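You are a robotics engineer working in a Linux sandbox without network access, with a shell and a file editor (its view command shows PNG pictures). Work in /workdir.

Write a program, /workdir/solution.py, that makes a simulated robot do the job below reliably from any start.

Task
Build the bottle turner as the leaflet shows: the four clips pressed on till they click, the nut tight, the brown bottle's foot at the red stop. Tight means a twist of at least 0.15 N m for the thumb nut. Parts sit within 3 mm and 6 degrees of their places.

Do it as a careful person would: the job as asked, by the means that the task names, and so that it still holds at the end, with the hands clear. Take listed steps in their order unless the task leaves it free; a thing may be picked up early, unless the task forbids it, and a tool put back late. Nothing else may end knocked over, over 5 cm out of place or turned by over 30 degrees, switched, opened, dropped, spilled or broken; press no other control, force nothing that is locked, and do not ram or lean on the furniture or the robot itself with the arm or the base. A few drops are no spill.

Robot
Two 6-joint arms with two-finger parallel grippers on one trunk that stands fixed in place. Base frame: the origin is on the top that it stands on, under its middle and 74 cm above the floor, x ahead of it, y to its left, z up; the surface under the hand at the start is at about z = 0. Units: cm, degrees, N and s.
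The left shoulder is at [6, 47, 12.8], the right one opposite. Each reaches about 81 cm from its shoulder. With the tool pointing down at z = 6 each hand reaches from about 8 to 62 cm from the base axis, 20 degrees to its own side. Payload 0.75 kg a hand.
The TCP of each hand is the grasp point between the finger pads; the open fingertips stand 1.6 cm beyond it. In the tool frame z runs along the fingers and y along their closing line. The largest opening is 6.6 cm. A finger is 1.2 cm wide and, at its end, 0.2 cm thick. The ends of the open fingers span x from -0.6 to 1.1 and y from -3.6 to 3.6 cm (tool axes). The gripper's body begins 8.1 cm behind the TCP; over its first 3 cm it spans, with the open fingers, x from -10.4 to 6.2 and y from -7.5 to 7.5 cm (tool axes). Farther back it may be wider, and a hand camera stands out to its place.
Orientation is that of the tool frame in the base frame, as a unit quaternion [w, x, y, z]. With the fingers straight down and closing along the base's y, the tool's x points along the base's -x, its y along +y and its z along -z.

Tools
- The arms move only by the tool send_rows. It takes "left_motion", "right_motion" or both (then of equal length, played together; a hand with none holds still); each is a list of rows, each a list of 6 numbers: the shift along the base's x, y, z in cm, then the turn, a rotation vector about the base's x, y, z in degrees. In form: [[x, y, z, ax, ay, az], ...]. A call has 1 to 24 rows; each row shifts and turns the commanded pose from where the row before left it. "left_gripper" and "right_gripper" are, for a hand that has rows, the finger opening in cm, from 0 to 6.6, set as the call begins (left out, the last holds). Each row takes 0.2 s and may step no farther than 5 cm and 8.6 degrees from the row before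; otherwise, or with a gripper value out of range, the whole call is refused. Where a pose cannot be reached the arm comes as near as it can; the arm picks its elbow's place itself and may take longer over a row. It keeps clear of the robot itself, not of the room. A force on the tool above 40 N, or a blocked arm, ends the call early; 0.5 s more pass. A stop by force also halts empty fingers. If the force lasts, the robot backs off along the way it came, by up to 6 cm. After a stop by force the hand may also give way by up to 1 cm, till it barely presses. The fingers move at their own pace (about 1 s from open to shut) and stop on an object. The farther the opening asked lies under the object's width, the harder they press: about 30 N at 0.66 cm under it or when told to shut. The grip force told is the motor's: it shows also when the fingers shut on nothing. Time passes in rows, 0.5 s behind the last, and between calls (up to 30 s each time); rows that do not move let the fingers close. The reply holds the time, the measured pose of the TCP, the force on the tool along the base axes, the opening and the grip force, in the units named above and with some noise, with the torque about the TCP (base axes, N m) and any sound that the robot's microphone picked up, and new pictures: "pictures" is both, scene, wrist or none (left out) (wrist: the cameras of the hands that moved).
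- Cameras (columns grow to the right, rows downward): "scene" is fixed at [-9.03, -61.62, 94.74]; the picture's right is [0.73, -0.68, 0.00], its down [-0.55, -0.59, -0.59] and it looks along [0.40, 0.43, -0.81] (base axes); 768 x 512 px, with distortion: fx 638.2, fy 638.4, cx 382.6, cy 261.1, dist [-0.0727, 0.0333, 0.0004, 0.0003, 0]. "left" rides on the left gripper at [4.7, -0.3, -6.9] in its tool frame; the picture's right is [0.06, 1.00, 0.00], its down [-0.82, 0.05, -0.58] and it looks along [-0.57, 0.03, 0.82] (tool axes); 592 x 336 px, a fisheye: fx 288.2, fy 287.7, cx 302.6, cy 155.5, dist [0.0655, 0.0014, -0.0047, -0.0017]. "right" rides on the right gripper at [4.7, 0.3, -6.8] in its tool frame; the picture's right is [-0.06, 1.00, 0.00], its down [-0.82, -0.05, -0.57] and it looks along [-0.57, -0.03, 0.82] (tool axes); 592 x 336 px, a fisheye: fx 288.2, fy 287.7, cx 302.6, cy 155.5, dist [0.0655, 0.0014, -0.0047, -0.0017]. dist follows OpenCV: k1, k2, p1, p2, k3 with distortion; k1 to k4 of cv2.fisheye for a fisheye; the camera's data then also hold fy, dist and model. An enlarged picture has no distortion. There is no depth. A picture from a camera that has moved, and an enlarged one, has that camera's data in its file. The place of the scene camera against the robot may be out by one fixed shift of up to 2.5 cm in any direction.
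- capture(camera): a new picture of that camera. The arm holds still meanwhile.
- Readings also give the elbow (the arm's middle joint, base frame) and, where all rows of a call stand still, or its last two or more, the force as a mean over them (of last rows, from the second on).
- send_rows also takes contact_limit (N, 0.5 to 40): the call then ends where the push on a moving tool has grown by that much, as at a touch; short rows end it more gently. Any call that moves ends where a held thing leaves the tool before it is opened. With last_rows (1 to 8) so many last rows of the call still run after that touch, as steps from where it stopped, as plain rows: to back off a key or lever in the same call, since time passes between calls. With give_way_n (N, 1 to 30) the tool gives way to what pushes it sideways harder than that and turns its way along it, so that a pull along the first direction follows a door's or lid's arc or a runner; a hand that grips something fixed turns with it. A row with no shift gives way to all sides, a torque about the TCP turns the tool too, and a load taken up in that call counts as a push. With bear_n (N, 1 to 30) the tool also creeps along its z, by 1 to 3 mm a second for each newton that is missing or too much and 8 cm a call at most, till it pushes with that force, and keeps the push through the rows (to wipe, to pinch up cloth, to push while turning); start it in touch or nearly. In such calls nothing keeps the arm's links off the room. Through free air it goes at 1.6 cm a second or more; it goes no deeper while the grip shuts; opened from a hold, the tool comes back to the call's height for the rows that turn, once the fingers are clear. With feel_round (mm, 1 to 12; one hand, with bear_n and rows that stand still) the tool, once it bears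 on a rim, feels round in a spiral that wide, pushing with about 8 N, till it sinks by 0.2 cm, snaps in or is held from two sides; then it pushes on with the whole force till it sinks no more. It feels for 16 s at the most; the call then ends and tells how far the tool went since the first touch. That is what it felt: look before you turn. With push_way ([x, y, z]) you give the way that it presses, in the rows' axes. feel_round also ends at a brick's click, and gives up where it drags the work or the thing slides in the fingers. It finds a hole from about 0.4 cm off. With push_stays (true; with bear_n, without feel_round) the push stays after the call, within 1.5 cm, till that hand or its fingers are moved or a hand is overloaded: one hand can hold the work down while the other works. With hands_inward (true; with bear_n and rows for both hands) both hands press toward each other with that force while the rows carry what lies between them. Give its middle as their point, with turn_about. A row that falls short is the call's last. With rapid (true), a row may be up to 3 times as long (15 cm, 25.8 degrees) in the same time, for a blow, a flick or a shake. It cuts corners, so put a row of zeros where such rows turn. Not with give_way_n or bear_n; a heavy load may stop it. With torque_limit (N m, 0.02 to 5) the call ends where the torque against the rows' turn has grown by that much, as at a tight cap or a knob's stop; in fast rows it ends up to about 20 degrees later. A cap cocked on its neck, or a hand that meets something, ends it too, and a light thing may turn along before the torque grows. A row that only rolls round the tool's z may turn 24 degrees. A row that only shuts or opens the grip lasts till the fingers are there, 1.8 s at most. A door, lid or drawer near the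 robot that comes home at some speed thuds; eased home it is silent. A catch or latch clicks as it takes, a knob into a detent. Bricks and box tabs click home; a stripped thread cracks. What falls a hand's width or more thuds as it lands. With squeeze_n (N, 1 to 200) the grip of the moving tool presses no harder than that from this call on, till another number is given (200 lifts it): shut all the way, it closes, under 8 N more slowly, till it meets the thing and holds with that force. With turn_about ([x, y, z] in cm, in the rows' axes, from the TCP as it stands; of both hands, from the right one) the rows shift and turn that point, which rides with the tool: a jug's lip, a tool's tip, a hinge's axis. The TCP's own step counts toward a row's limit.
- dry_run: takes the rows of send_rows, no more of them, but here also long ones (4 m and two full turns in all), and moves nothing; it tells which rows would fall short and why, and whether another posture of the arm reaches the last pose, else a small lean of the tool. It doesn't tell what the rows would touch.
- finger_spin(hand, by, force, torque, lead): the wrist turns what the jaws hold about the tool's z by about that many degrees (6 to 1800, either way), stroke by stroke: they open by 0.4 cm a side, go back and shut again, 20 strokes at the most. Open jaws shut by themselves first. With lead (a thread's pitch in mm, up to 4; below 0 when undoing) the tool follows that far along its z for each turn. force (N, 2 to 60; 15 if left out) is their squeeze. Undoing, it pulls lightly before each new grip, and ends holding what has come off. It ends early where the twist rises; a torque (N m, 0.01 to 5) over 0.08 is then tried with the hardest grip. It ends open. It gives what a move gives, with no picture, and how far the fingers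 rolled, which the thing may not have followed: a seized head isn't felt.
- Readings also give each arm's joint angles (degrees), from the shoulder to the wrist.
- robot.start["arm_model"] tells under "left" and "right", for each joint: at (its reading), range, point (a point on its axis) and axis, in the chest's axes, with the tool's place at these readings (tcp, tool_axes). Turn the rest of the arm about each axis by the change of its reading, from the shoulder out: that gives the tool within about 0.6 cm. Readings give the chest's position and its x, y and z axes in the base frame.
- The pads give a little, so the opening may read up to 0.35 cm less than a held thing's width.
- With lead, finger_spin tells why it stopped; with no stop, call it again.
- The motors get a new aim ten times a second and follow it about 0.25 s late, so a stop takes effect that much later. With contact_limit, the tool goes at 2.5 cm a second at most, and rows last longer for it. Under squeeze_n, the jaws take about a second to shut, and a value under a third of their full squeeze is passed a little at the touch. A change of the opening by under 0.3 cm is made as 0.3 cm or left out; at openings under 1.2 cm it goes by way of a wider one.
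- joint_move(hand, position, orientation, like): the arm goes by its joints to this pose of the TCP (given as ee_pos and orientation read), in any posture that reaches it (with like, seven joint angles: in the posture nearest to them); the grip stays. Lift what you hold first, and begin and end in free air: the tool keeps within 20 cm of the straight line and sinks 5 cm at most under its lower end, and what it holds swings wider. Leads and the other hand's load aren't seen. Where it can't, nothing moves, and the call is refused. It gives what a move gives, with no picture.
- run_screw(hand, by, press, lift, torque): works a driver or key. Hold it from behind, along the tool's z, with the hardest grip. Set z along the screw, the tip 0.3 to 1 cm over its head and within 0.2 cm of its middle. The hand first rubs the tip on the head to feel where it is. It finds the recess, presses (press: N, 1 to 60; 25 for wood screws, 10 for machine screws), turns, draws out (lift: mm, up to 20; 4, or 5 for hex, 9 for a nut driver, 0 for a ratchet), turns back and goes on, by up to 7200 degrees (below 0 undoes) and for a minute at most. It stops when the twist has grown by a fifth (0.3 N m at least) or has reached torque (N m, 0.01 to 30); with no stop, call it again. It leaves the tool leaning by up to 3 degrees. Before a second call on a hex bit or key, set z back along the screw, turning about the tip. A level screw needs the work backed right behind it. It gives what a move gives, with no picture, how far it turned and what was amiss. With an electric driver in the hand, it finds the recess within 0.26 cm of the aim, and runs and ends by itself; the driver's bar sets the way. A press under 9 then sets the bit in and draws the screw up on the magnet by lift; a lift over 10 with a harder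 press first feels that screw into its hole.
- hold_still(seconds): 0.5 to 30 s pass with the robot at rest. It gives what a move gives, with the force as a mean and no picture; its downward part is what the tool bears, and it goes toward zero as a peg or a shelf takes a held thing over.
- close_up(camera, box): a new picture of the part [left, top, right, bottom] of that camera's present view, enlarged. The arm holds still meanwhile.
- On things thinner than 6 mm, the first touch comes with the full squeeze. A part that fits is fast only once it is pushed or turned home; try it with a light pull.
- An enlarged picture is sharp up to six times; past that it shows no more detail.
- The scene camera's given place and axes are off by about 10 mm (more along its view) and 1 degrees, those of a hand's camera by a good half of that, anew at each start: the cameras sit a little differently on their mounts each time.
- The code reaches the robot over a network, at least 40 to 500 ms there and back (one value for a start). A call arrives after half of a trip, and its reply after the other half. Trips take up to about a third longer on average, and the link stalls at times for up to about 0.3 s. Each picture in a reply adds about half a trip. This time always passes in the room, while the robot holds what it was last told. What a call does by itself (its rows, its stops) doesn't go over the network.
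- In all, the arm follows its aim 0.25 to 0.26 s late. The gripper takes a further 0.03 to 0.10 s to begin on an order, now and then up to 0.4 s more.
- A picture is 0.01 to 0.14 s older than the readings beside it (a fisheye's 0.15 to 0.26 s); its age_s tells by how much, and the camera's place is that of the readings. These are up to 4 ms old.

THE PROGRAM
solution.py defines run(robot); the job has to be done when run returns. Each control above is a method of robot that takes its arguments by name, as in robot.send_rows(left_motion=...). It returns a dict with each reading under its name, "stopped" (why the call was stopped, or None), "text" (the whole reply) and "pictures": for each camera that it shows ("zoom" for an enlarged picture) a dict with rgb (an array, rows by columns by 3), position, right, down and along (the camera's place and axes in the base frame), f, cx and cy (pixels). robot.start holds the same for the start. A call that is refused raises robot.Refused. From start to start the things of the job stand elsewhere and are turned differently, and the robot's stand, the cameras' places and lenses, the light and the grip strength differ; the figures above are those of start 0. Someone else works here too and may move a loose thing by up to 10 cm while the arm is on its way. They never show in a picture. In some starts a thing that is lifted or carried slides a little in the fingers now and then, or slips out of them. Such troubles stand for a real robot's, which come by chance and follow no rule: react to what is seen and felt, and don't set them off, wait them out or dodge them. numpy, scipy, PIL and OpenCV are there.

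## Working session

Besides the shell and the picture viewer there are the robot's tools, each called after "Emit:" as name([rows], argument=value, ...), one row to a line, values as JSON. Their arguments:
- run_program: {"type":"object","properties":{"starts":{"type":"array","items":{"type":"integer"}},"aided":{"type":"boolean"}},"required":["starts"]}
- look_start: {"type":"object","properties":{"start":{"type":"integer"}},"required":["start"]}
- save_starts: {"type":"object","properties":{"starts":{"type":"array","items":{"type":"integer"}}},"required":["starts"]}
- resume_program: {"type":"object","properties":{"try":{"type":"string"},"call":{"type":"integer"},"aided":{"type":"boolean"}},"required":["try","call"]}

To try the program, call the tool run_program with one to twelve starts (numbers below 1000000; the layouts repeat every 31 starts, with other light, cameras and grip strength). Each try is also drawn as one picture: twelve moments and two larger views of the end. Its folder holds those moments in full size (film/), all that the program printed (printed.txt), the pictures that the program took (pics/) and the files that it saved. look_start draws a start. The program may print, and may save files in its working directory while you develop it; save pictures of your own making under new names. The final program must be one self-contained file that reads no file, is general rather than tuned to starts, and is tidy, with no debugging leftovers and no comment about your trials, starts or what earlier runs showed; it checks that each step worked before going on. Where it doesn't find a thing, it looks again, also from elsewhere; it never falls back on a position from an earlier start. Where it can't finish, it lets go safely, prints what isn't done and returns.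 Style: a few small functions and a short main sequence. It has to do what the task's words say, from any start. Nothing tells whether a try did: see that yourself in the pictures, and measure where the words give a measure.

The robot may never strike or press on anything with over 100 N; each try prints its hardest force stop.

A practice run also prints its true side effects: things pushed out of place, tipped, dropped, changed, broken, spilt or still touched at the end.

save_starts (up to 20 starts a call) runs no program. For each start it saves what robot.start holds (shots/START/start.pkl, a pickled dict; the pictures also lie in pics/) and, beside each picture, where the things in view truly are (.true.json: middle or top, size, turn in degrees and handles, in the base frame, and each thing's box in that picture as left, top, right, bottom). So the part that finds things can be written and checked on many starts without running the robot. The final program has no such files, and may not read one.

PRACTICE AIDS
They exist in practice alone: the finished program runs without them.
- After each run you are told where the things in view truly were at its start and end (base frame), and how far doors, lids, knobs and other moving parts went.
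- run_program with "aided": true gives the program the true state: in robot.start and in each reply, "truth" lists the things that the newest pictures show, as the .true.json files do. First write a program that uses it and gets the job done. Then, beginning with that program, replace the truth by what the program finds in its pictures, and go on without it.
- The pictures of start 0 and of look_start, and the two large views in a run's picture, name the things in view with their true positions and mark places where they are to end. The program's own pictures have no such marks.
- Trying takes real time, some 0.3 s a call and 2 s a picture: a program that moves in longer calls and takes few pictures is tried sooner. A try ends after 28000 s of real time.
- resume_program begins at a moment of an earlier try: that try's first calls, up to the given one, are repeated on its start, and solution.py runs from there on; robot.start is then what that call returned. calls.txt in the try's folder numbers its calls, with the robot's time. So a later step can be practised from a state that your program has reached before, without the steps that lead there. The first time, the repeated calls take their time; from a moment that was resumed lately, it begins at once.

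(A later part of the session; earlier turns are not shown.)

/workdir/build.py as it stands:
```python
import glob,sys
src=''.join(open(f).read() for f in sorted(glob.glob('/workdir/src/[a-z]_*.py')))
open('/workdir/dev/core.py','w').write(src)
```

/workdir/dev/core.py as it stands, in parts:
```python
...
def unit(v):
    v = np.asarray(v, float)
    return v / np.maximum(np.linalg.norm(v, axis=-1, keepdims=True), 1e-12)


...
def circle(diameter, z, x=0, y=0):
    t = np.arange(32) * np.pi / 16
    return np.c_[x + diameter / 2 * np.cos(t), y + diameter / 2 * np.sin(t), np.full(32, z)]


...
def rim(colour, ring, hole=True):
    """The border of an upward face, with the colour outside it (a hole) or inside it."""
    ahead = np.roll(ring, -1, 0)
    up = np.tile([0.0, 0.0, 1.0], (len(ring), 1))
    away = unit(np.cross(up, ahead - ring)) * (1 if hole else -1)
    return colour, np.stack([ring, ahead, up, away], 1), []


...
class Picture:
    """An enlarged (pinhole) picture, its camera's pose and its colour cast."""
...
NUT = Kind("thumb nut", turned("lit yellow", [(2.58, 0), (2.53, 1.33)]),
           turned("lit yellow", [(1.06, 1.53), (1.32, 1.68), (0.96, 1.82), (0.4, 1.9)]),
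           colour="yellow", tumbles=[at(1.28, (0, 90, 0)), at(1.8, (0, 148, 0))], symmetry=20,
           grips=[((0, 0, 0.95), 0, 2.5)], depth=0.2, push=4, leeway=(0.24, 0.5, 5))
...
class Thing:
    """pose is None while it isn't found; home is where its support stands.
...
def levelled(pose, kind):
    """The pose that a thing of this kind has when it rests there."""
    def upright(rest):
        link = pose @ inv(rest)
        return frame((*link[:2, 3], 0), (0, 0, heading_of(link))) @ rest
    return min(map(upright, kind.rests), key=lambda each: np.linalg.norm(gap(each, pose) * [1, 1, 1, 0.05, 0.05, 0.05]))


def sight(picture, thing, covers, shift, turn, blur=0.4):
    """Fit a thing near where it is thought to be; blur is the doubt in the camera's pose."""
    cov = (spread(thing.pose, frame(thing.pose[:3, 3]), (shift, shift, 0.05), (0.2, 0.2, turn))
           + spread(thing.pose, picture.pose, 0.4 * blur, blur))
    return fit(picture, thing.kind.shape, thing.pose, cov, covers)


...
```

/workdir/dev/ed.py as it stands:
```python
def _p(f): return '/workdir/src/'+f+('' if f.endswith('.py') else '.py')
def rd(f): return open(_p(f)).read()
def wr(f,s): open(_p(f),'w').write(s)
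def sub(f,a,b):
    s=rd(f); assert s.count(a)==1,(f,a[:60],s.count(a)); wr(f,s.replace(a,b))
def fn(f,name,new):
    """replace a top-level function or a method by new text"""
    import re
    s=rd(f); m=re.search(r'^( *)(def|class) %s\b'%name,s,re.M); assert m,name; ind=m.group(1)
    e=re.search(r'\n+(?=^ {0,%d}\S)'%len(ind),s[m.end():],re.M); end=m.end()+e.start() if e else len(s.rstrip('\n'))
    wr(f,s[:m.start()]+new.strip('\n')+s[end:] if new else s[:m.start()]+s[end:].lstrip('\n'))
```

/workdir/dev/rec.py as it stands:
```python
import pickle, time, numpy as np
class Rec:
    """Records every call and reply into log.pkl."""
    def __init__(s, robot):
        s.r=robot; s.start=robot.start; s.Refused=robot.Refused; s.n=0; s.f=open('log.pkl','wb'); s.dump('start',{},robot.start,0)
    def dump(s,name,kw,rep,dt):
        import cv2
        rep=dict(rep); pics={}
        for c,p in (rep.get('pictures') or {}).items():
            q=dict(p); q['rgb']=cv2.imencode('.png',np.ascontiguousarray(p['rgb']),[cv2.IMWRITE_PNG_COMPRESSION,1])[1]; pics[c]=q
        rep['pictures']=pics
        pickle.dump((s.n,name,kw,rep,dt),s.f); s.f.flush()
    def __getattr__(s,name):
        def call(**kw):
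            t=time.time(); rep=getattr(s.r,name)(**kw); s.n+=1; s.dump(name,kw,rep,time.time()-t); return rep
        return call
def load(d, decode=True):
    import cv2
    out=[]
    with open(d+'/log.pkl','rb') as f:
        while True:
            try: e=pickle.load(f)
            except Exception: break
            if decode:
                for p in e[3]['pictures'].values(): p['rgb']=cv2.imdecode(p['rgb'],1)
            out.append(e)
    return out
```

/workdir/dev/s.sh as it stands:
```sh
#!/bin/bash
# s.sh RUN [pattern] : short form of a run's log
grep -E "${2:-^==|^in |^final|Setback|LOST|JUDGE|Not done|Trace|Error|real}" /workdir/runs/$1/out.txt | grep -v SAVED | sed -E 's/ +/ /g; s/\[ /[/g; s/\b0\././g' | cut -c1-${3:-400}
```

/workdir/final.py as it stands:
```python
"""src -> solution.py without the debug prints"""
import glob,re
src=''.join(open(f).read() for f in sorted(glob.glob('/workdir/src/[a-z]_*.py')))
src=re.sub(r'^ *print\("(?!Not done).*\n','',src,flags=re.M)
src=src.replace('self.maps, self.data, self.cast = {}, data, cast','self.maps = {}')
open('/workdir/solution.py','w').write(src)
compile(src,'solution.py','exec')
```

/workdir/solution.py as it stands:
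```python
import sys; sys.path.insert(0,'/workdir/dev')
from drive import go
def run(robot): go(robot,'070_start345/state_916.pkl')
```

View /workdir/tmp/m.png

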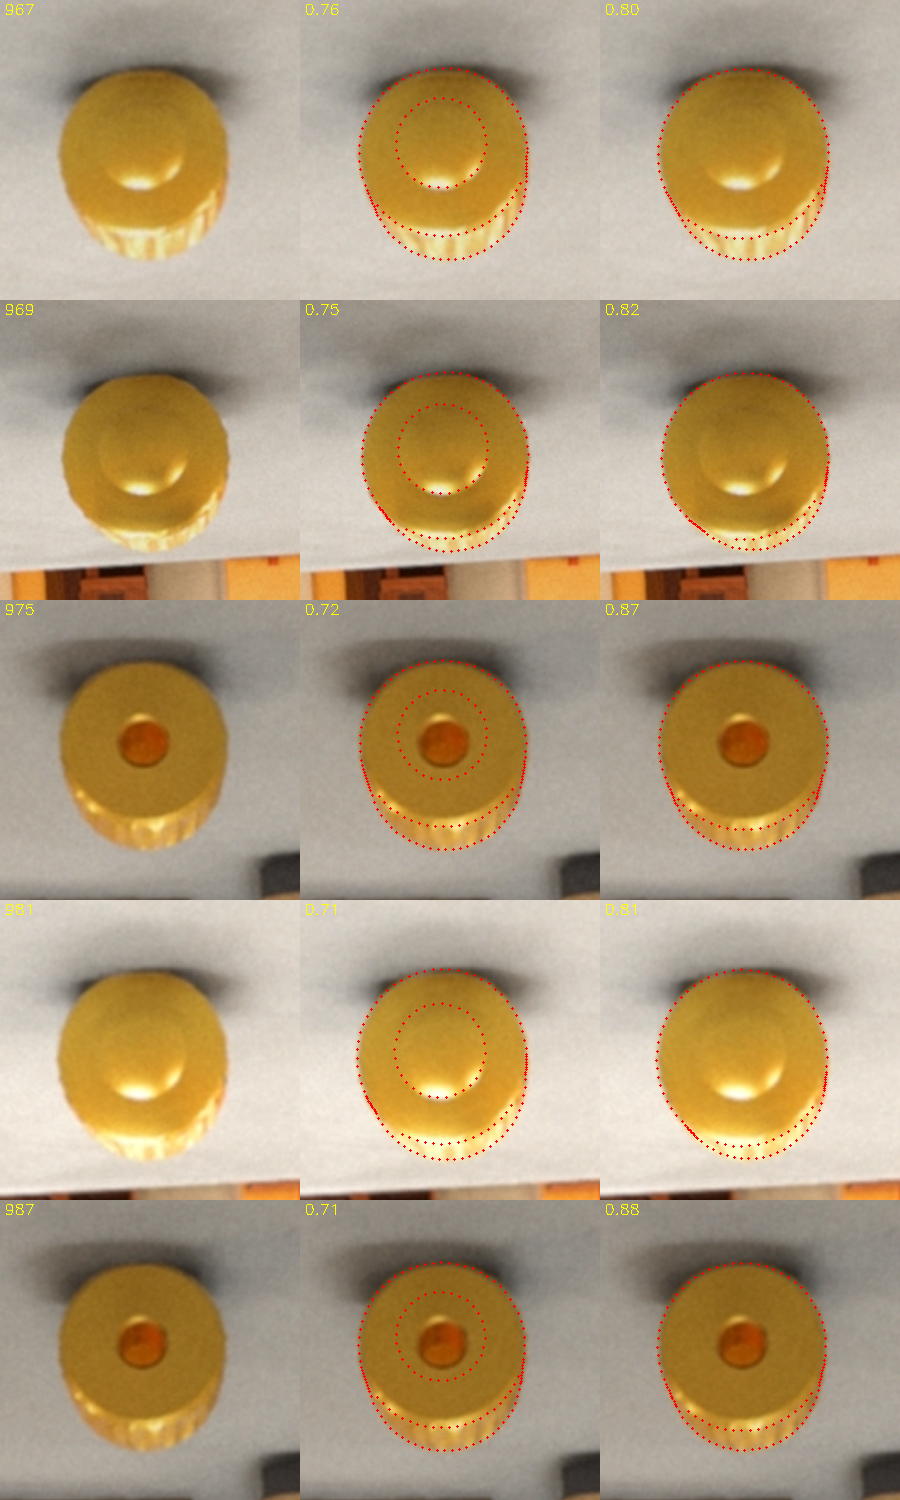

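```bash
cd /workdir && cat src/a_geometry.py src/b_vision.py src/e_find.py
```

```text
"""Build the bottle turner.

Each part has a small model whose outline is fitted to the hand cameras' pictures: to find it, to see how it sits in
the fingers, to steer it into its seat and to check it there. A step that meets a Setback looks again and is repeated.
"""
from collections import namedtuple
from contextlib import suppress
from functools import lru_cache
from itertools import islice, product

import cv2
import numpy as np
from scipy.optimize import least_squares
from scipy.spatial.transform import Rotation

# ---------------------------------------------------------------- geometry (cm, degrees)


def unit(v):
    v = np.asarray(v, float)
    return v / np.maximum(np.linalg.norm(v, axis=-1, keepdims=True), 1e-12)


def frame(shift=(0, 0, 0), turn=(0, 0, 0)):
    pose = np.eye(4)
    pose[:3, :3] = cv2.Rodrigues(np.radians(np.asarray(turn, float)))[0]
    pose[:3, 3] = shift
    return pose


def about_y(angle):
    return frame(turn=(0, angle, 0))


def about_z(angle):
    return frame(turn=(0, 0, angle))


ALONG_X = about_y(90)


def from_axes(axes, origin):
    u, _, v = np.linalg.svd(np.transpose(axes))
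    pose = frame(origin)
    pose[:3, :3] = u @ v
    return pose


def inv(pose):
    back = np.eye(4)
    back[:3, :3] = pose[:3, :3].T
    back[:3, 3] = -pose[:3, :3].T @ pose[:3, 3]
    return back


def apply(pose, points):
    return np.asarray(points, float) @ pose[:3, :3].T + pose[:3, 3]


def gap(a, b):
    """The shift and turn, in the outer axes, that take pose a to pose b."""
    turn = Rotation.from_matrix(b[:3, :3] @ a[:3, :3].T).as_rotvec(degrees=True)
    return np.r_[b[:3, 3] - a[:3, 3], turn]


def moved(pose, shift=(0, 0, 0), turn=(0, 0, 0)):
    """The pose shifted, and turned about its own origin, in the outer axes."""
    new = frame(turn=turn) @ pose
    new[:3, 3] = pose[:3, 3] + shift
    return new


def heading_of(pose):
    return np.degrees(np.arctan2(pose[1, 0] - pose[0, 1], pose[0, 0] + pose[1, 1]))


def is_upright(pose):
    return pose[2, 2] > 0.7


def carry(pose, pivot):
    """The matrix that takes a small shift and turn of the frame pivot into the axes of pose."""
    link = inv(pose) @ pivot
    matrix = np.kron(np.eye(2), link[:3, :3])
    matrix[:3, 3:] = np.radians(np.cross(link[:3, 3], link[:3, :3].T).T)
    return matrix


def spread(pose, pivot, shift, turn):
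    """Covariance, in the axes of pose, of errors that are given in the frame pivot."""
    root = carry(pose, pivot) * np.r_[np.broadcast_to(shift, 3), np.broadcast_to(turn, 3)]
    return root @ root.T


def rect(width, depth, z, x=0, y=0, radius=0):
    angles = np.linspace(0, np.pi / 2, 5 if radius else 1)
    return np.array([[x + a * (width / 2 - radius) + radius * np.cos(t),
                      y + b * (depth / 2 - radius) + radius * np.sin(t), z]
                     for k, (a, b) in enumerate([(1, 1), (-1, 1), (-1, -1), (1, -1)])
                     for t in angles + k * np.pi / 2])


def box(colour, low, high):
    (x, y, _), (width, depth, _) = np.add(low, high) / 2, np.subtract(high, low)
    return loft(colour, [rect(width, depth, z, x, y) for z in (low[2], high[2])])


def circle(diameter, z, x=0, y=0):
    t = np.arange(32) * np.pi / 16
    return np.c_[x + diameter / 2 * np.cos(t), y + diameter / 2 * np.sin(t), np.full(32, z)]


def loft(colour, rings, pose=np.eye(4)):
    """A stack of convex rings as (colour, edges, solids); an edge is two ends and two face normals."""
    ring = apply(pose, rings)
    ahead = np.roll(ring, -1, 1)
    side = unit(np.cross(ahead[1:] - ring[:-1], ring[1:] - ahead[:-1]))
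    axis = np.tile(unit(np.cross(ring[0], ahead[0]).sum(0)), (1, ring.shape[1], 1))
    faces = np.concatenate([-axis, side, axis])
    around = np.stack([ring, ahead, faces[:-1], faces[1:]], 2)
    along = np.stack([ring[:-1], ring[1:], side, np.roll(side, 1, 1)], 2)
    solids = []
    for k, normals in enumerate(side):
        normals = np.r_[normals, axis[0, :1], -axis[0, :1]]
        solids.append((normals, (normals @ np.r_[ring[k], ring[k + 1]].T).max(1)))
    return colour, np.r_[around.reshape(-1, 4, 3), along.reshape(-1, 4, 3)], solids


def turned(colour, profile, pose=np.eye(4)):
    return loft(colour, [circle(diameter, z) for diameter, z in profile], pose)


def rim(colour, ring, hole=True):
    """The border of an upward face, with the colour outside it (a hole) or inside it."""
    ahead = np.roll(ring, -1, 0)
    up = np.tile([0.0, 0.0, 1.0], (len(ring), 1))
    away = unit(np.cross(up, ahead - ring)) * (1 if hole else -1)
    return colour, np.stack([ring, ahead, up, away], 1), []


def band(colour, diameter, x, way):
    """The border of a painted band round the x axis; way points off the paint."""
    ring = apply(ALONG_X, circle(diameter, x))
    return colour, np.stack([ring, np.roll(ring, -1, 0), unit(ring * [0, 1, 1]), np.tile([way, 0, 0], (32, 1))], 1), []


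class Shape:
    """Convex solids, and points along their edges."""

    def __init__(self, step, *pieces):
        self.solids = [solid for piece in pieces for solid in piece[2]]
        edges = np.concatenate([piece[1] for piece in pieces])
        owner = np.concatenate([np.full(len(piece[1]), k) for k, piece in enumerate(pieces)])
        length = np.linalg.norm(edges[:, 1] - edges[:, 0], axis=1)
        count = np.maximum(np.round(length / step), 1).astype(int)
        part = np.concatenate([(np.arange(n) + 0.5) / n for n in count])
        start, end, one, two = np.repeat(edges, count, 0).transpose(1, 0, 2)
        owner = np.repeat(owner, count)
        points = start + part[:, None] * (end - start)
        is_rim = np.array([not piece[2] for piece in pieces])[owner]
        keep = is_rim | (self.distance(points + 0.01 * one) > 1e-4) & (self.distance(points + 0.01 * two) > 1e-4)
        self.points, self.way, self.one, self.two = points[keep], unit(end - start)[keep], one[keep], two[keep]
        self.is_rim = is_rim[keep]
        self.length = np.repeat(length / count, count)[keep]
        self.colour = np.array([piece[0] for piece in pieces])[owner[keep]]
        self.low, self.high = points.min(0), points.max(0)

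    def distance(self, points):
        return np.min([(points @ normals.T - limits).max(1) for normals, limits in self.solids], 0)

    def hides(self, eye, points, grow):
        hidden = np.zeros(len(points), bool)
        for normals, limits in self.solids:
            rate = (points - eye) @ normals.T
            at = (limits + grow - normals @ eye) / np.where(rate == 0, 1e-12, rate)
            hidden |= np.where(rate < 0, at, 0).max(1, initial=0) < np.where(rate >= 0, at, 1).min(1, initial=1)
        return hidden


# ---------------------------------------------------------------- fitting shapes to pictures


def ramp(x, low, high):
    return np.clip((x - low) / (high - low), 0, 1)


TABLE = (4, 64), (-62, 62)  # the stretch of x and y that is searched

# How much a pixel looks like each material, from a = log red/green, b = log blue/green, v = log green.
COLOURS = {
    "green": lambda a, b, v: ramp(a, -0.03, -0.22) * ramp(b, 0.15, 0) * ramp(v, 5.45, 5.3),
    "orange": lambda a, b, v: ramp(a, 0.15, 0.45) * ramp(b, -0.25, -0.45),
    "red": lambda a, b, v: ramp(a, 0.5, 0.85) * ramp(b, -0.65, -0.45),
    "brown": lambda a, b, v: ramp(a + 0.25 * b, 0.15, 0.35),
    "lit brown": lambda a, b, v: ramp(a + 0.25 * b, 0, 0.3) - 1.2 * np.maximum(v, 4.4),
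    "glass": lambda a, b, v: 0.8 * ramp(a, 0.05, 0.45) + 0.7 * ramp(v, 5.2, 4.3),
    "blue": lambda a, b, v: ramp(b, 0.1, 0.3),
    "lit blue": lambda a, b, v: 2 * v + ramp(b, 0.1, 0.3),
    "yellow": lambda a, b, v: ramp(b + 0.8 * a, -0.35, -0.7),
    "lit yellow": lambda a, b, v: ramp(b, -0.15, -0.55),
    "wood": lambda a, b, v: ramp(b, -0.1, -0.3) * ramp(a, -0.25, -0.15) * ramp(v, 3.8, 4.4),
    "lit wood": lambda a, b, v: 2.5 * v + 1.5 * ramp(b, -0.05, -0.25),
    "black": lambda a, b, v: ramp(v, 5.1, 4.3) * ramp(np.hypot(a - 0.05, b + 0.05), 0.6, 0.2),
    "white": lambda a, b, v: 4 * cv2.dilate(v, np.ones((3, 3))),
    "grey": lambda a, b, v: ramp(a - b, 0.2, 0.1),
    "paper": lambda a, b, v: 4 * v + 2 * b,
}


def sample(image, pixels):
    flat = pixels.reshape(len(pixels), -1, 2).astype(np.float32)
    values = cv2.remap(image, flat, None, cv2.INTER_LINEAR, borderMode=cv2.BORDER_REPLICATE)
    return values.reshape(pixels.shape[:-1] + image.shape[2:])


class Picture:
    """An enlarged (pinhole) picture, its camera's pose and its colour cast."""

    def __init__(self, data, pose, cast):
        self.image = cv2.GaussianBlur(np.asarray(data["rgb"], np.float32), (0, 0), 0.7)
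        self.focal, self.centre, self.pose = data["f"], np.array([data["cx"], data["cy"]]), pose
        red, green, blue = cv2.split(np.log(self.image + 6))
        self.tints = red - green - np.float32(cast[0]), blue - green - np.float32(cast[1]), green
        self.maps, self.data, self.cast = {}, data, cast

    def likeness(self, colour, blur=0):
        if (colour, blur) not in self.maps:
            self.maps[colour, blur] = (cv2.GaussianBlur(self.likeness(colour), (0, 0), blur) if blur
                                       else COLOURS[colour](*self.tints).astype(np.float32))
        return self.maps[colour, blur]

    def project(self, points):
        local = apply(inv(self.pose), points)
        return local[..., :2] / np.maximum(local[..., 2:], 1e-3) * self.focal + self.centre

    def shows(self, points, covers=()):
        """Which points lie in the picture and behind none of the (shape, pose) covers."""
        pixels = self.project(points)
        seen = (pixels > 4).all(1) & (pixels < np.array(self.image.shape[1::-1]) - 5).all(1)
        for shape, pose in covers:
            eye = apply(inv(pose), self.pose[:3, 3])
            seen[seen] = ~shape.hides(eye, apply(inv(pose), points[seen]), 0.08)
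        return seen


class Outline:
    """A shape's visible edges: pixels, outward normals, and how the pixels follow the pose."""

    def __init__(self, picture, shape, pose, covers):
        eye = apply(inv(pose), picture.pose[:3, 3])
        sight = unit(eye - shape.points)
        one, two = (shape.one * sight).sum(1), (shape.two * sight).sum(1)
        crease = (np.minimum(one, two) > 0.1) & ((shape.one * shape.two).sum(1) < 0.9)
        i = np.flatnonzero(np.where(shape.is_rim, one > 0.1, (one * two < 0) | crease) & (shape.colour != ""))
        i = i[~shape.hides(eye, shape.points[i], -0.01)]
        shown = picture.shows(apply(pose, shape.points[i]), covers)
        self.whole, i = shown.sum() / max(len(i), 1), i[shown]
        outward = shape.two[i] + shape.one[i] * ~shape.is_rim[i, None]
        backed = shape.hides(eye, 30 * (shape.points[i] + 0.03 * outward - eye) + eye, -0.01)
        self.colour = np.where(~shape.is_rim[i] & (crease[i] | backed), "any", shape.colour[i])
        self.index, self.points, self.border = i, shape.points[i], self.colour != "any"
        self.pixels = picture.project(apply(pose, self.points))
        self.motion = np.stack([picture.project(apply(pose @ frame(d[:3], d[3:]), self.points)) - self.pixels
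                                for d in np.eye(6) * 1e-3], -1) * 1e3
        along = (self.motion[..., :3] * shape.way[i, None]).sum(-1)
        self.normal = unit(along[:, ::-1] * [1, -1])
        self.normal *= np.sign(np.einsum("ni,nij,nj->n", self.normal, self.motion[..., :3], outward))[:, None]
        self.slope = np.einsum("ni,nij->nj", self.normal, self.motion)
        self.length = np.minimum(np.linalg.norm(along, axis=1) * shape.length[i], 12)

    def contrast(self, picture, pixels, width, blur=0):
        """The fall of the material's likeness across the outline, at pixels (points by trials by 2)."""
        fall = np.zeros(pixels.shape[:2])
        for colour in set(self.colour[self.border]):
            k, image = self.colour == colour, picture.likeness(colour, blur)
            step = width * self.normal[k, None]
            fall[k] = sample(image, pixels[k] - step) - sample(image, pixels[k] + step)
        return np.clip(fall, -1, 1)

    def offsets(self, picture, reach):
        """How far the picture's edges lie from the outline, and how clear they are (over 0.5: of the right colour)."""
        steps = np.arange(-reach - 2, reach + 3)
        line = self.pixels[:, None] + steps[:, None] * self.normal[:, None]
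        beside = 1.3 * self.normal[:, None, ::-1] * [1, -1]
        rgb = sum(sample(picture.image, line + k * beside) for k in (-1, 0, 1)) / 3
        steep = np.linalg.norm(rgb[:, 2:] - rgb[:, :-2], axis=2)
        peak = (steep[:, 1:-1] >= steep[:, 2:]) & (steep[:, 1:-1] >= steep[:, :-2])
        clear = peak * ramp(steep[:, 1:-1], 3, 9) * (0.5 + 0.5 * ramp(self.contrast(picture, line[:, 2:-2], 2.5), 0.08, 0.35))
        best = (clear * (1 + steep[:, 1:-1] / 300) * np.exp(-(steps[2:-2] / reach) ** 2)).argmax(1)
        rows = np.arange(len(best))
        before, at, after = (steep[rows, best + k] for k in range(3))
        fine = 0.5 * (before - after) / np.minimum(before - 2 * at + after, -1e-6)
        return steps[best + 2] + fine.clip(-1, 1), clear[rows, best]


def likely_steps(picture, outline, cov):
    """A few pose changes within cov that put the outline on its material's borders."""
    random = np.random.default_rng(0)
    root = np.linalg.cholesky(cov)
    motion, length = outline.motion @ root, outline.length * outline.border
    loose = np.sqrt((np.square(outline.slope @ root)).sum(1).mean())
    widest = max(2, np.linalg.norm(outline.pixels.std(0)) / 4)
    trials, jitter = np.zeros((1, 6)), 1.3
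    while jitter * loose > 1.5 or len(trials) == 1:
        trials = np.r_[trials, trials[random.integers(len(trials), size=700)] + jitter * random.normal(size=(700, 6))]
        width = 2 ** round(np.log2(np.clip(jitter * loose / 3, 2, min(widest, 16))))
        pixels = outline.pixels[:, None] + (motion @ trials.T).transpose(0, 2, 1)
        score = length @ outline.contrast(picture, pixels, width, width / 2) / length.sum()
        trials = trials[np.argsort(0.004 * (trials ** 2).sum(1) - score)[:20]]
        jitter *= 0.55
    return trials[[0, 4, 19]] @ root.T


class Fit:
    """A shape's pose in a picture; share is how much of its border was found, score counts all its edges."""

    def __init__(self, picture, shape, guess, cov, covers, step, reaches):
        self.pose, self.cov = guess @ frame(step[:3], step[3:]), cov
        self.share = self.score = self.seen = self.whole = 0.0
        prior = np.linalg.inv(cov)
        for reach in reaches:
            outline = Outline(picture, shape, self.pose, covers)
            if outline.border.sum() < 8:
                return
            offset, clear = outline.offsets(picture, reach)
            drift = gap(np.eye(4), inv(guess) @ self.pose)
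            weight = clear ** 2 * outline.length / max(outline.length @ outline.border, 100) * 80
            step = np.zeros(6)
            for scale in np.maximum(reach * np.array([0.7, 0.35, 0.2, 0.1]), 0.6):
                pull = outline.slope.T * weight / (1 + ((offset - outline.slope @ step) / scale) ** 2)
                self.cov = np.linalg.inv(prior + pull @ outline.slope)
                step = self.cov @ (pull @ offset - prior @ drift)
            self.pose = self.pose @ frame(step[:3], step[3:])
        miss = abs(offset - outline.slope @ step)
        self.seen, self.whole = outline.length @ outline.border, outline.whole
        self.share = (ramp(clear, 0.5, 1) * (miss < 1.5)) @ outline.length / self.seen
        edges = (np.sqrt(clear) / (1 + miss ** 2)) @ outline.length / outline.length.sum()
        self.score = 0.35 * self.share + 0.65 * edges - 0.0015 * drift @ prior @ drift

    def doubt(self, place):
        """How uncertain this place on the shape is left, sideways."""
        sideways = carry(place, np.eye(4))[:2]
        return np.sqrt(np.linalg.eigvalsh(sideways @ self.cov @ sideways.T)[-1])


def fit(picture, shape, guess, cov, covers=()):
    """The best fit of the shape near the guessed pose."""
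    outline = Outline(picture, shape, guess, covers)
    starts = [(np.zeros(6), (3, 3, 2))]
    if outline.border.sum() >= 8:
        starts += zip(likely_steps(picture, outline, cov), [(4, 3, 3, 2), (8, 5, 3, 2), (6, 4, 3, 2)])
    return max((Fit(picture, shape, guess, cov, covers, *start) for start in starts), key=lambda found: found.score)


def places(picture, colour, size, heights, covers, count):
    """Likely (x, y, heading) of a patch of this colour and size on level planes, the best first."""
    cell = 0.25 if max(size) < 6 or colour == "white" else 0.5
    xs, ys = np.arange(*TABLE[0], cell), np.arange(*TABLE[1], cell)
    image, plan = picture.likeness(colour), 0
    if colour == "white":
        image = ramp(image - picture.likeness(colour, 4), 0.03, 0.3)
    for height in heights:
        plane = np.stack(np.meshgrid(xs, ys, [height], indexing="ij"), -1)[:, :, 0]
        seen = picture.shows(plane[::4, ::4].reshape(-1, 3), covers).reshape(-1, len(ys[::4]))
        plan += sample(image, picture.project(plane)).clip(0, 1) * cv2.resize(np.float32(seen), plane.shape[1::-1]) / len(heights)
    reach = int((np.hypot(*size) / 2 + 1.5) / cell)
    offsets = np.stack(np.meshgrid(*[np.arange(-reach, reach + 1) * cell] * 2, [0], indexing="ij"), -1)[:, :, 0]
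    headings = range(0, 180, 10) if max(size) > 4 else [0]
    scores = []
    for heading in headings:
        out = (abs(apply(about_z(-heading), offsets)[..., :2]) - np.array(size) / 2).max(-1)
        inside = (out <= 0) & ((out > -0.4) | (colour != "white"))
        around = (out > 0.5) & (out < 1.5) | (out < -1) & (colour == "white")
        scores.append(cv2.filter2D(plan, -1, inside / inside.sum() - 0.7 * around / around.sum()))
    score, found = np.max(scores, 0), []
    while len(found) < count and score.max() > 0.15:
        i, j = np.unravel_index(score.argmax(), score.shape)
        found.append((xs[i], ys[j], headings[np.argmax([s[i, j] for s in scores])]))
        score[np.linalg.norm(plane[..., :2] - found[-1][:2], axis=2) < max(2.2, max(size) / 5)] = 0
    return found


# ---------------------------------------------------------------- finding things


def colour_cast(data):
    """The camera's tint on the grey table: the commonest tint that is near grey."""
    red, green, blue = cv2.split(np.log(cv2.GaussianBlur(np.asarray(data["rgb"], np.float32), (0, 0), 2) + 6))
    tints = np.dstack([red - green, blue - green])[:len(green) // 2][green[:len(green) // 2] > 4.3]
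    cast = np.median(tints[tints[:, 0] - tints[:, 1] < np.percentile(tints[:, 0] - tints[:, 1], 60)], 0)
    for _ in range(3):
        cast = np.median(tints[np.linalg.norm(tints - cast, axis=1) < 0.08], 0)
    return cast


def candidates(picture, kind, covers, blur, count, riders=(), fallen=False):
    """Fits of the kind at the likely places of a picture; blur is the doubt in the camera's pose, riders sit on the thing."""
    for rest in kind.rests[:None if fallen else 1]:
        points = apply(rest, kind.shape.points[np.isin(kind.shape.colour, [kind.colour, "lit " + kind.colour])])
        low, high = np.percentile(points, [1, 99], axis=0)
        size, middle = high - low, (high + low) / 2
        heights = middle[2] + (np.linspace(-0.25, 0.4, 4) * size[2] if size[2] > 2 * max(size[:2]) else np.zeros(1))
        for x, y, heading in places(picture, kind.colour, size[:2], heights, covers, count):
            step, doubt = (180, 4) if max(size[:2]) > 4 else (45, 14)
            guesses = [frame((x, y, 0)) @ about_z(heading + turn) @ frame(-middle * [1, 1, 0]) @ rest
                       for turn in range(0, kind.symmetry if is_upright(rest) else 360, step)]
            fits = []
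            for guess in guesses:
                cov = spread(guess, frame(guess[:3, 3]), (0.5, 0.5, 0.1), (0.1, 0.1, doubt))
                own = [(kind.support.shape, guess)] if kind.support and rest is kind.rests[0] else []
                own += [(rider.kind.shape, guess @ rider.seat) for rider in riders]
                fits.append(fit(picture, kind.shape, guess, cov + spread(guess, picture.pose, 0.2 * blur, blur), covers + own))
            yield max(fits, key=lambda found: found.score)
```

```bash
cd /workdir/dev && python3 - <<'E'
from ed import *
sub('a_geometry','''    """The border of an upward face, with the colour outside it (a hole) or inside it."""
    ahead = np.roll(ring, -1, 0)
    up = np.tile([0.0, 0.0, 1.0], (len(ring), 1))
''','''    """An anticlockwise border on a flat face, with the colour outside it (a hole) or inside it."""
    ahead = np.roll(ring, -1, 0)
    up = np.tile(unit(np.cross(ring, ahead).sum(0)), (len(ring), 1))
''')
sub('c_parts','''(0.96, 1.82), (0.4, 1.9)]),
''','''(0.96, 1.82), (0.4, 1.9)]), rim("any", circle(0.74, 0)[::-1]),
''')
E
cd /workdir && python3 build.py && cd dev && cat > c32.py <<'E'
from aid import *
from rec import load
run='../runs/071_start345'; log={e[0]:e for e in load(run)}
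def fits():
    f=open(run+'/fits.pkl','rb')
    while True:
        try: yield pickle.load(f)
        except EOFError: return
F=[r for r in fits() if r[1]=='thumb nut' and r[0]>960]
for n in sorted({r[0] for r in F}):
    R=[x for x in F if x[0]==n]
    key=[k for k in (n,n-1) if k in log and 'pictures' in log[k][3] and log[k][3]['pictures'] and 'zoom' in log[k][3]['pictures']][0]
    out=[]
    for r in [R[0],max(R[1:] or R,key=lambda x:x[4])]:
        pic=Picture(log[key][3]['pictures']['zoom'],r[2],r[5]); f=sight(pic,Thing(NUT,levelled(r[3],NUT)),[],0.35,5)
        out.append('dir %+.0f old %.2f new %.2f'%(r[3][0,2],r[4],f.score))
    print(n,out)
E
python3 c32.py
```

```text
967 ['dir +1 old 0.76 new 0.75', 'dir -1 old 0.80 new 0.75']
969 ['dir +1 old 0.75 new 0.75', 'dir -1 old 0.82 new 0.74']
975 ['dir -1 old 0.72 new 0.72', 'dir +1 old 0.87 new 0.85']
981 ['dir +1 old 0.71 new 0.72', 'dir -1 old 0.81 new 0.75']
987 ['dir -1 old 0.71 new 0.71', 'dir +1 old 0.88 new 0.86']
993 ['dir +1 old 0.73 new 0.73', 'dir -1 old 0.81 new 0.74']
998 ['dir -1 old 0.63 new 0.64', 'dir +1 old 0.80 new 0.77']
1003 ['dir +1 old 0.75 new 0.75', 'dir -1 old 0.82 new 0.76']
1008 ['dir -1 old 0.62 new 0.62', 'dir +1 old 0.77 new 0.74']
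1013 ['dir +1 old 0.70 new 0.71', 'dir -1 old 0.83 new 0.75']
1018 ['dir -1 old 0.62 new 0.62', 'dir +1 old 0.79 new 0.76']
```

Emit:
resume_program(try="070_start345", call=916, aided=true)

```text
start 345: the program ran to its end; ended at 2319 s after 296 calls; force stops 0; side effects: none; picture: runs/072_start345/film.png
truly, at the start (base frame, cm): turner base middle [33.3, 2.6, 2.3], turned -80.0 degrees; bearing block middle [32.4, 47.1, 2.5], turned -61.0 degrees; bearing block middle [35.7, 29.1, 2.5], turned -111.0 degrees; bearing block middle [33.1, 38.2, 2.5], turned -70.0 degrees; bearing block middle [30.2, 30.9, 2.5], turned -106.0 degrees; roller middle [46.6, 36.4, 2.3], turned -64.0 degrees; roller middle [52.3, 39.2, 2.3], turned -64.0 degrees; small brown bottle middle [46.0, -37.2, 3.7], turned -82.0 degrees; stop peg middle [35.9, -19.5, 4.7], turned 79.0 degrees; hopper post middle [34.6, -26.1, 7.2], turned -101.0 degrees; hopper arm middle [13.0, -30.1, 0.6], turned 177.0 degrees; sand hopper middle [33.1, -33.7, 3.7], turned 79.0 degrees; catch pan middle [13.7, -14.9, 1.5], turned -119.0 degrees; bearing clip middle [17.8, 45.3, 0.7], turned -61.0 degrees; bearing clip middle [24.8, 38.3, 0.7], turned -77.0 degrees; bearing clip middle [11.2, 26.5, 0.7], turned -109.0 degrees
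truly, at the end (base frame, cm): turner base middle [33.3, 2.6, 2.3], turned -80.0 degrees; bearing block middle [29.3, -1.5, 3.8], turned -80.0 degrees; bearing block middle [31.7, 15.9, 3.7], turned -80.0 degrees; bearing block middle [34.6, -0.6, 3.8], turned -80.0 degrees; bearing block middle [26.5, 15.0, 3.7], turned -81.0 degrees; roller middle [33.3, 7.5, 5.4], turned -80.0 degrees; roller middle [27.8, 6.6, 5.4], turned -81.0 degrees; small brown bottle middle [31.4, 2.1, 8.6], turned -80.0 degrees; stop peg middle [29.5, 13.1, 5.4], turned 136.0 degrees; hopper post middle [40.0, -4.2, 7.9], turned -80.0 degrees; hopper arm middle [36.1, -4.8, 13.3], turned -81.0 degrees; sand hopper middle [32.5, -5.4, 14.5], turned 121.0 degrees; catch pan middle [33.1, -7.6, 2.7], turned -80.0 degrees; bearing clip middle [34.8, -0.6, 6.1], turned -80.0 degrees; bearing clip middle [29.1, -1.5, 6.1], turned -81.0 degrees; bearing clip middle [26.5, 15.0, 6.0], turned -81.0 degrees
```

```bash
cd /workdir && dev/s.sh 072_start345 "^==|^in |^final|Setback|LOST|JUDGE|Not done|Trace|Error|real|pull" 420 | head -40; python3 final.py; wc -l solution.py; awk 'length>130' solution.py; grep -n "print(" solution.py; cp solution.py tmp/solution_073.py
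```

```text
== take thumb nut right cost 10.1 lean 29 2.5 4.1 [22.68 -39.9 1.8 ] 1748.1 920
== set down thumb nut [24. -27. 1.28]
== take thumb nut right cost .1 lean 90 2.5 4.1 [24. -27. 1.28] 1810.4 941
== set down thumb nut [16. -18. 1.28]
== take thumb nut right cost 2.6 lean -35 2.5 4.1 [16. -18. 1.28] 1854.6 959
== insert thumb nut effort .5 971
in [.04 .03 -.05 .35 -.35 -.21] [. . .]
final .86 .79 162 [-. .03 -.12 .38 .36 -.05] .80 
== tighten cost .7 lean 18 990
 pull .27 idle .00 [.27 .32] [-.07 -.02 -.07 -.27 -.32 55.29] 33.5 
== take hopper right cost .0 lean 6 5 6.6 [33.19 -33.81 .5 ] 2229.1 1147
== insert hopper effort .0 1156
in [-.17 -.01 1.29 .35 -.37 2.99] [. . .]
in [-.16 .03 1.31 .28 -.27 1.44] [-.04 -.07 -. ]
in [-. -.03 -. -.05 .29 -.4 ] [-.1 -.13 -. ]
final .73 .79 490 [.05 -.13 .1 .91 -.15 -.09] .79 
JUDGE(mm) 15 bloc -1,-1,1 y0 t4; bloc 0,1,0 y0 t0; bloc 0,1,0 y-1 t0; roll 2,3,0 y0 t15 !!; roll 1,-1,0 y-1 t7; bott 2,0,-1 y0 t4; peg -0,1,0 t0; post 1,-1,0 y0 t1; arm -0,-2,-1 y-1 t1; hopp -1,-2,-1 t1; pan 0,0,0 y0 t0; clip 0,3,0 y0 t4 !!; clip -1,-2,0 y-1 t4; clip 0,1,-0 y-1 t0; clip 0,1,-0 y0 t0
real 463 s
1643 solution.py
1604:            print(f"Setback: {setback}.")
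1640:        print(f"Not done: {reason}. Still to fit:", ", ".join(thing.kind.name for thing in bench.loose(*STOCK)))
```

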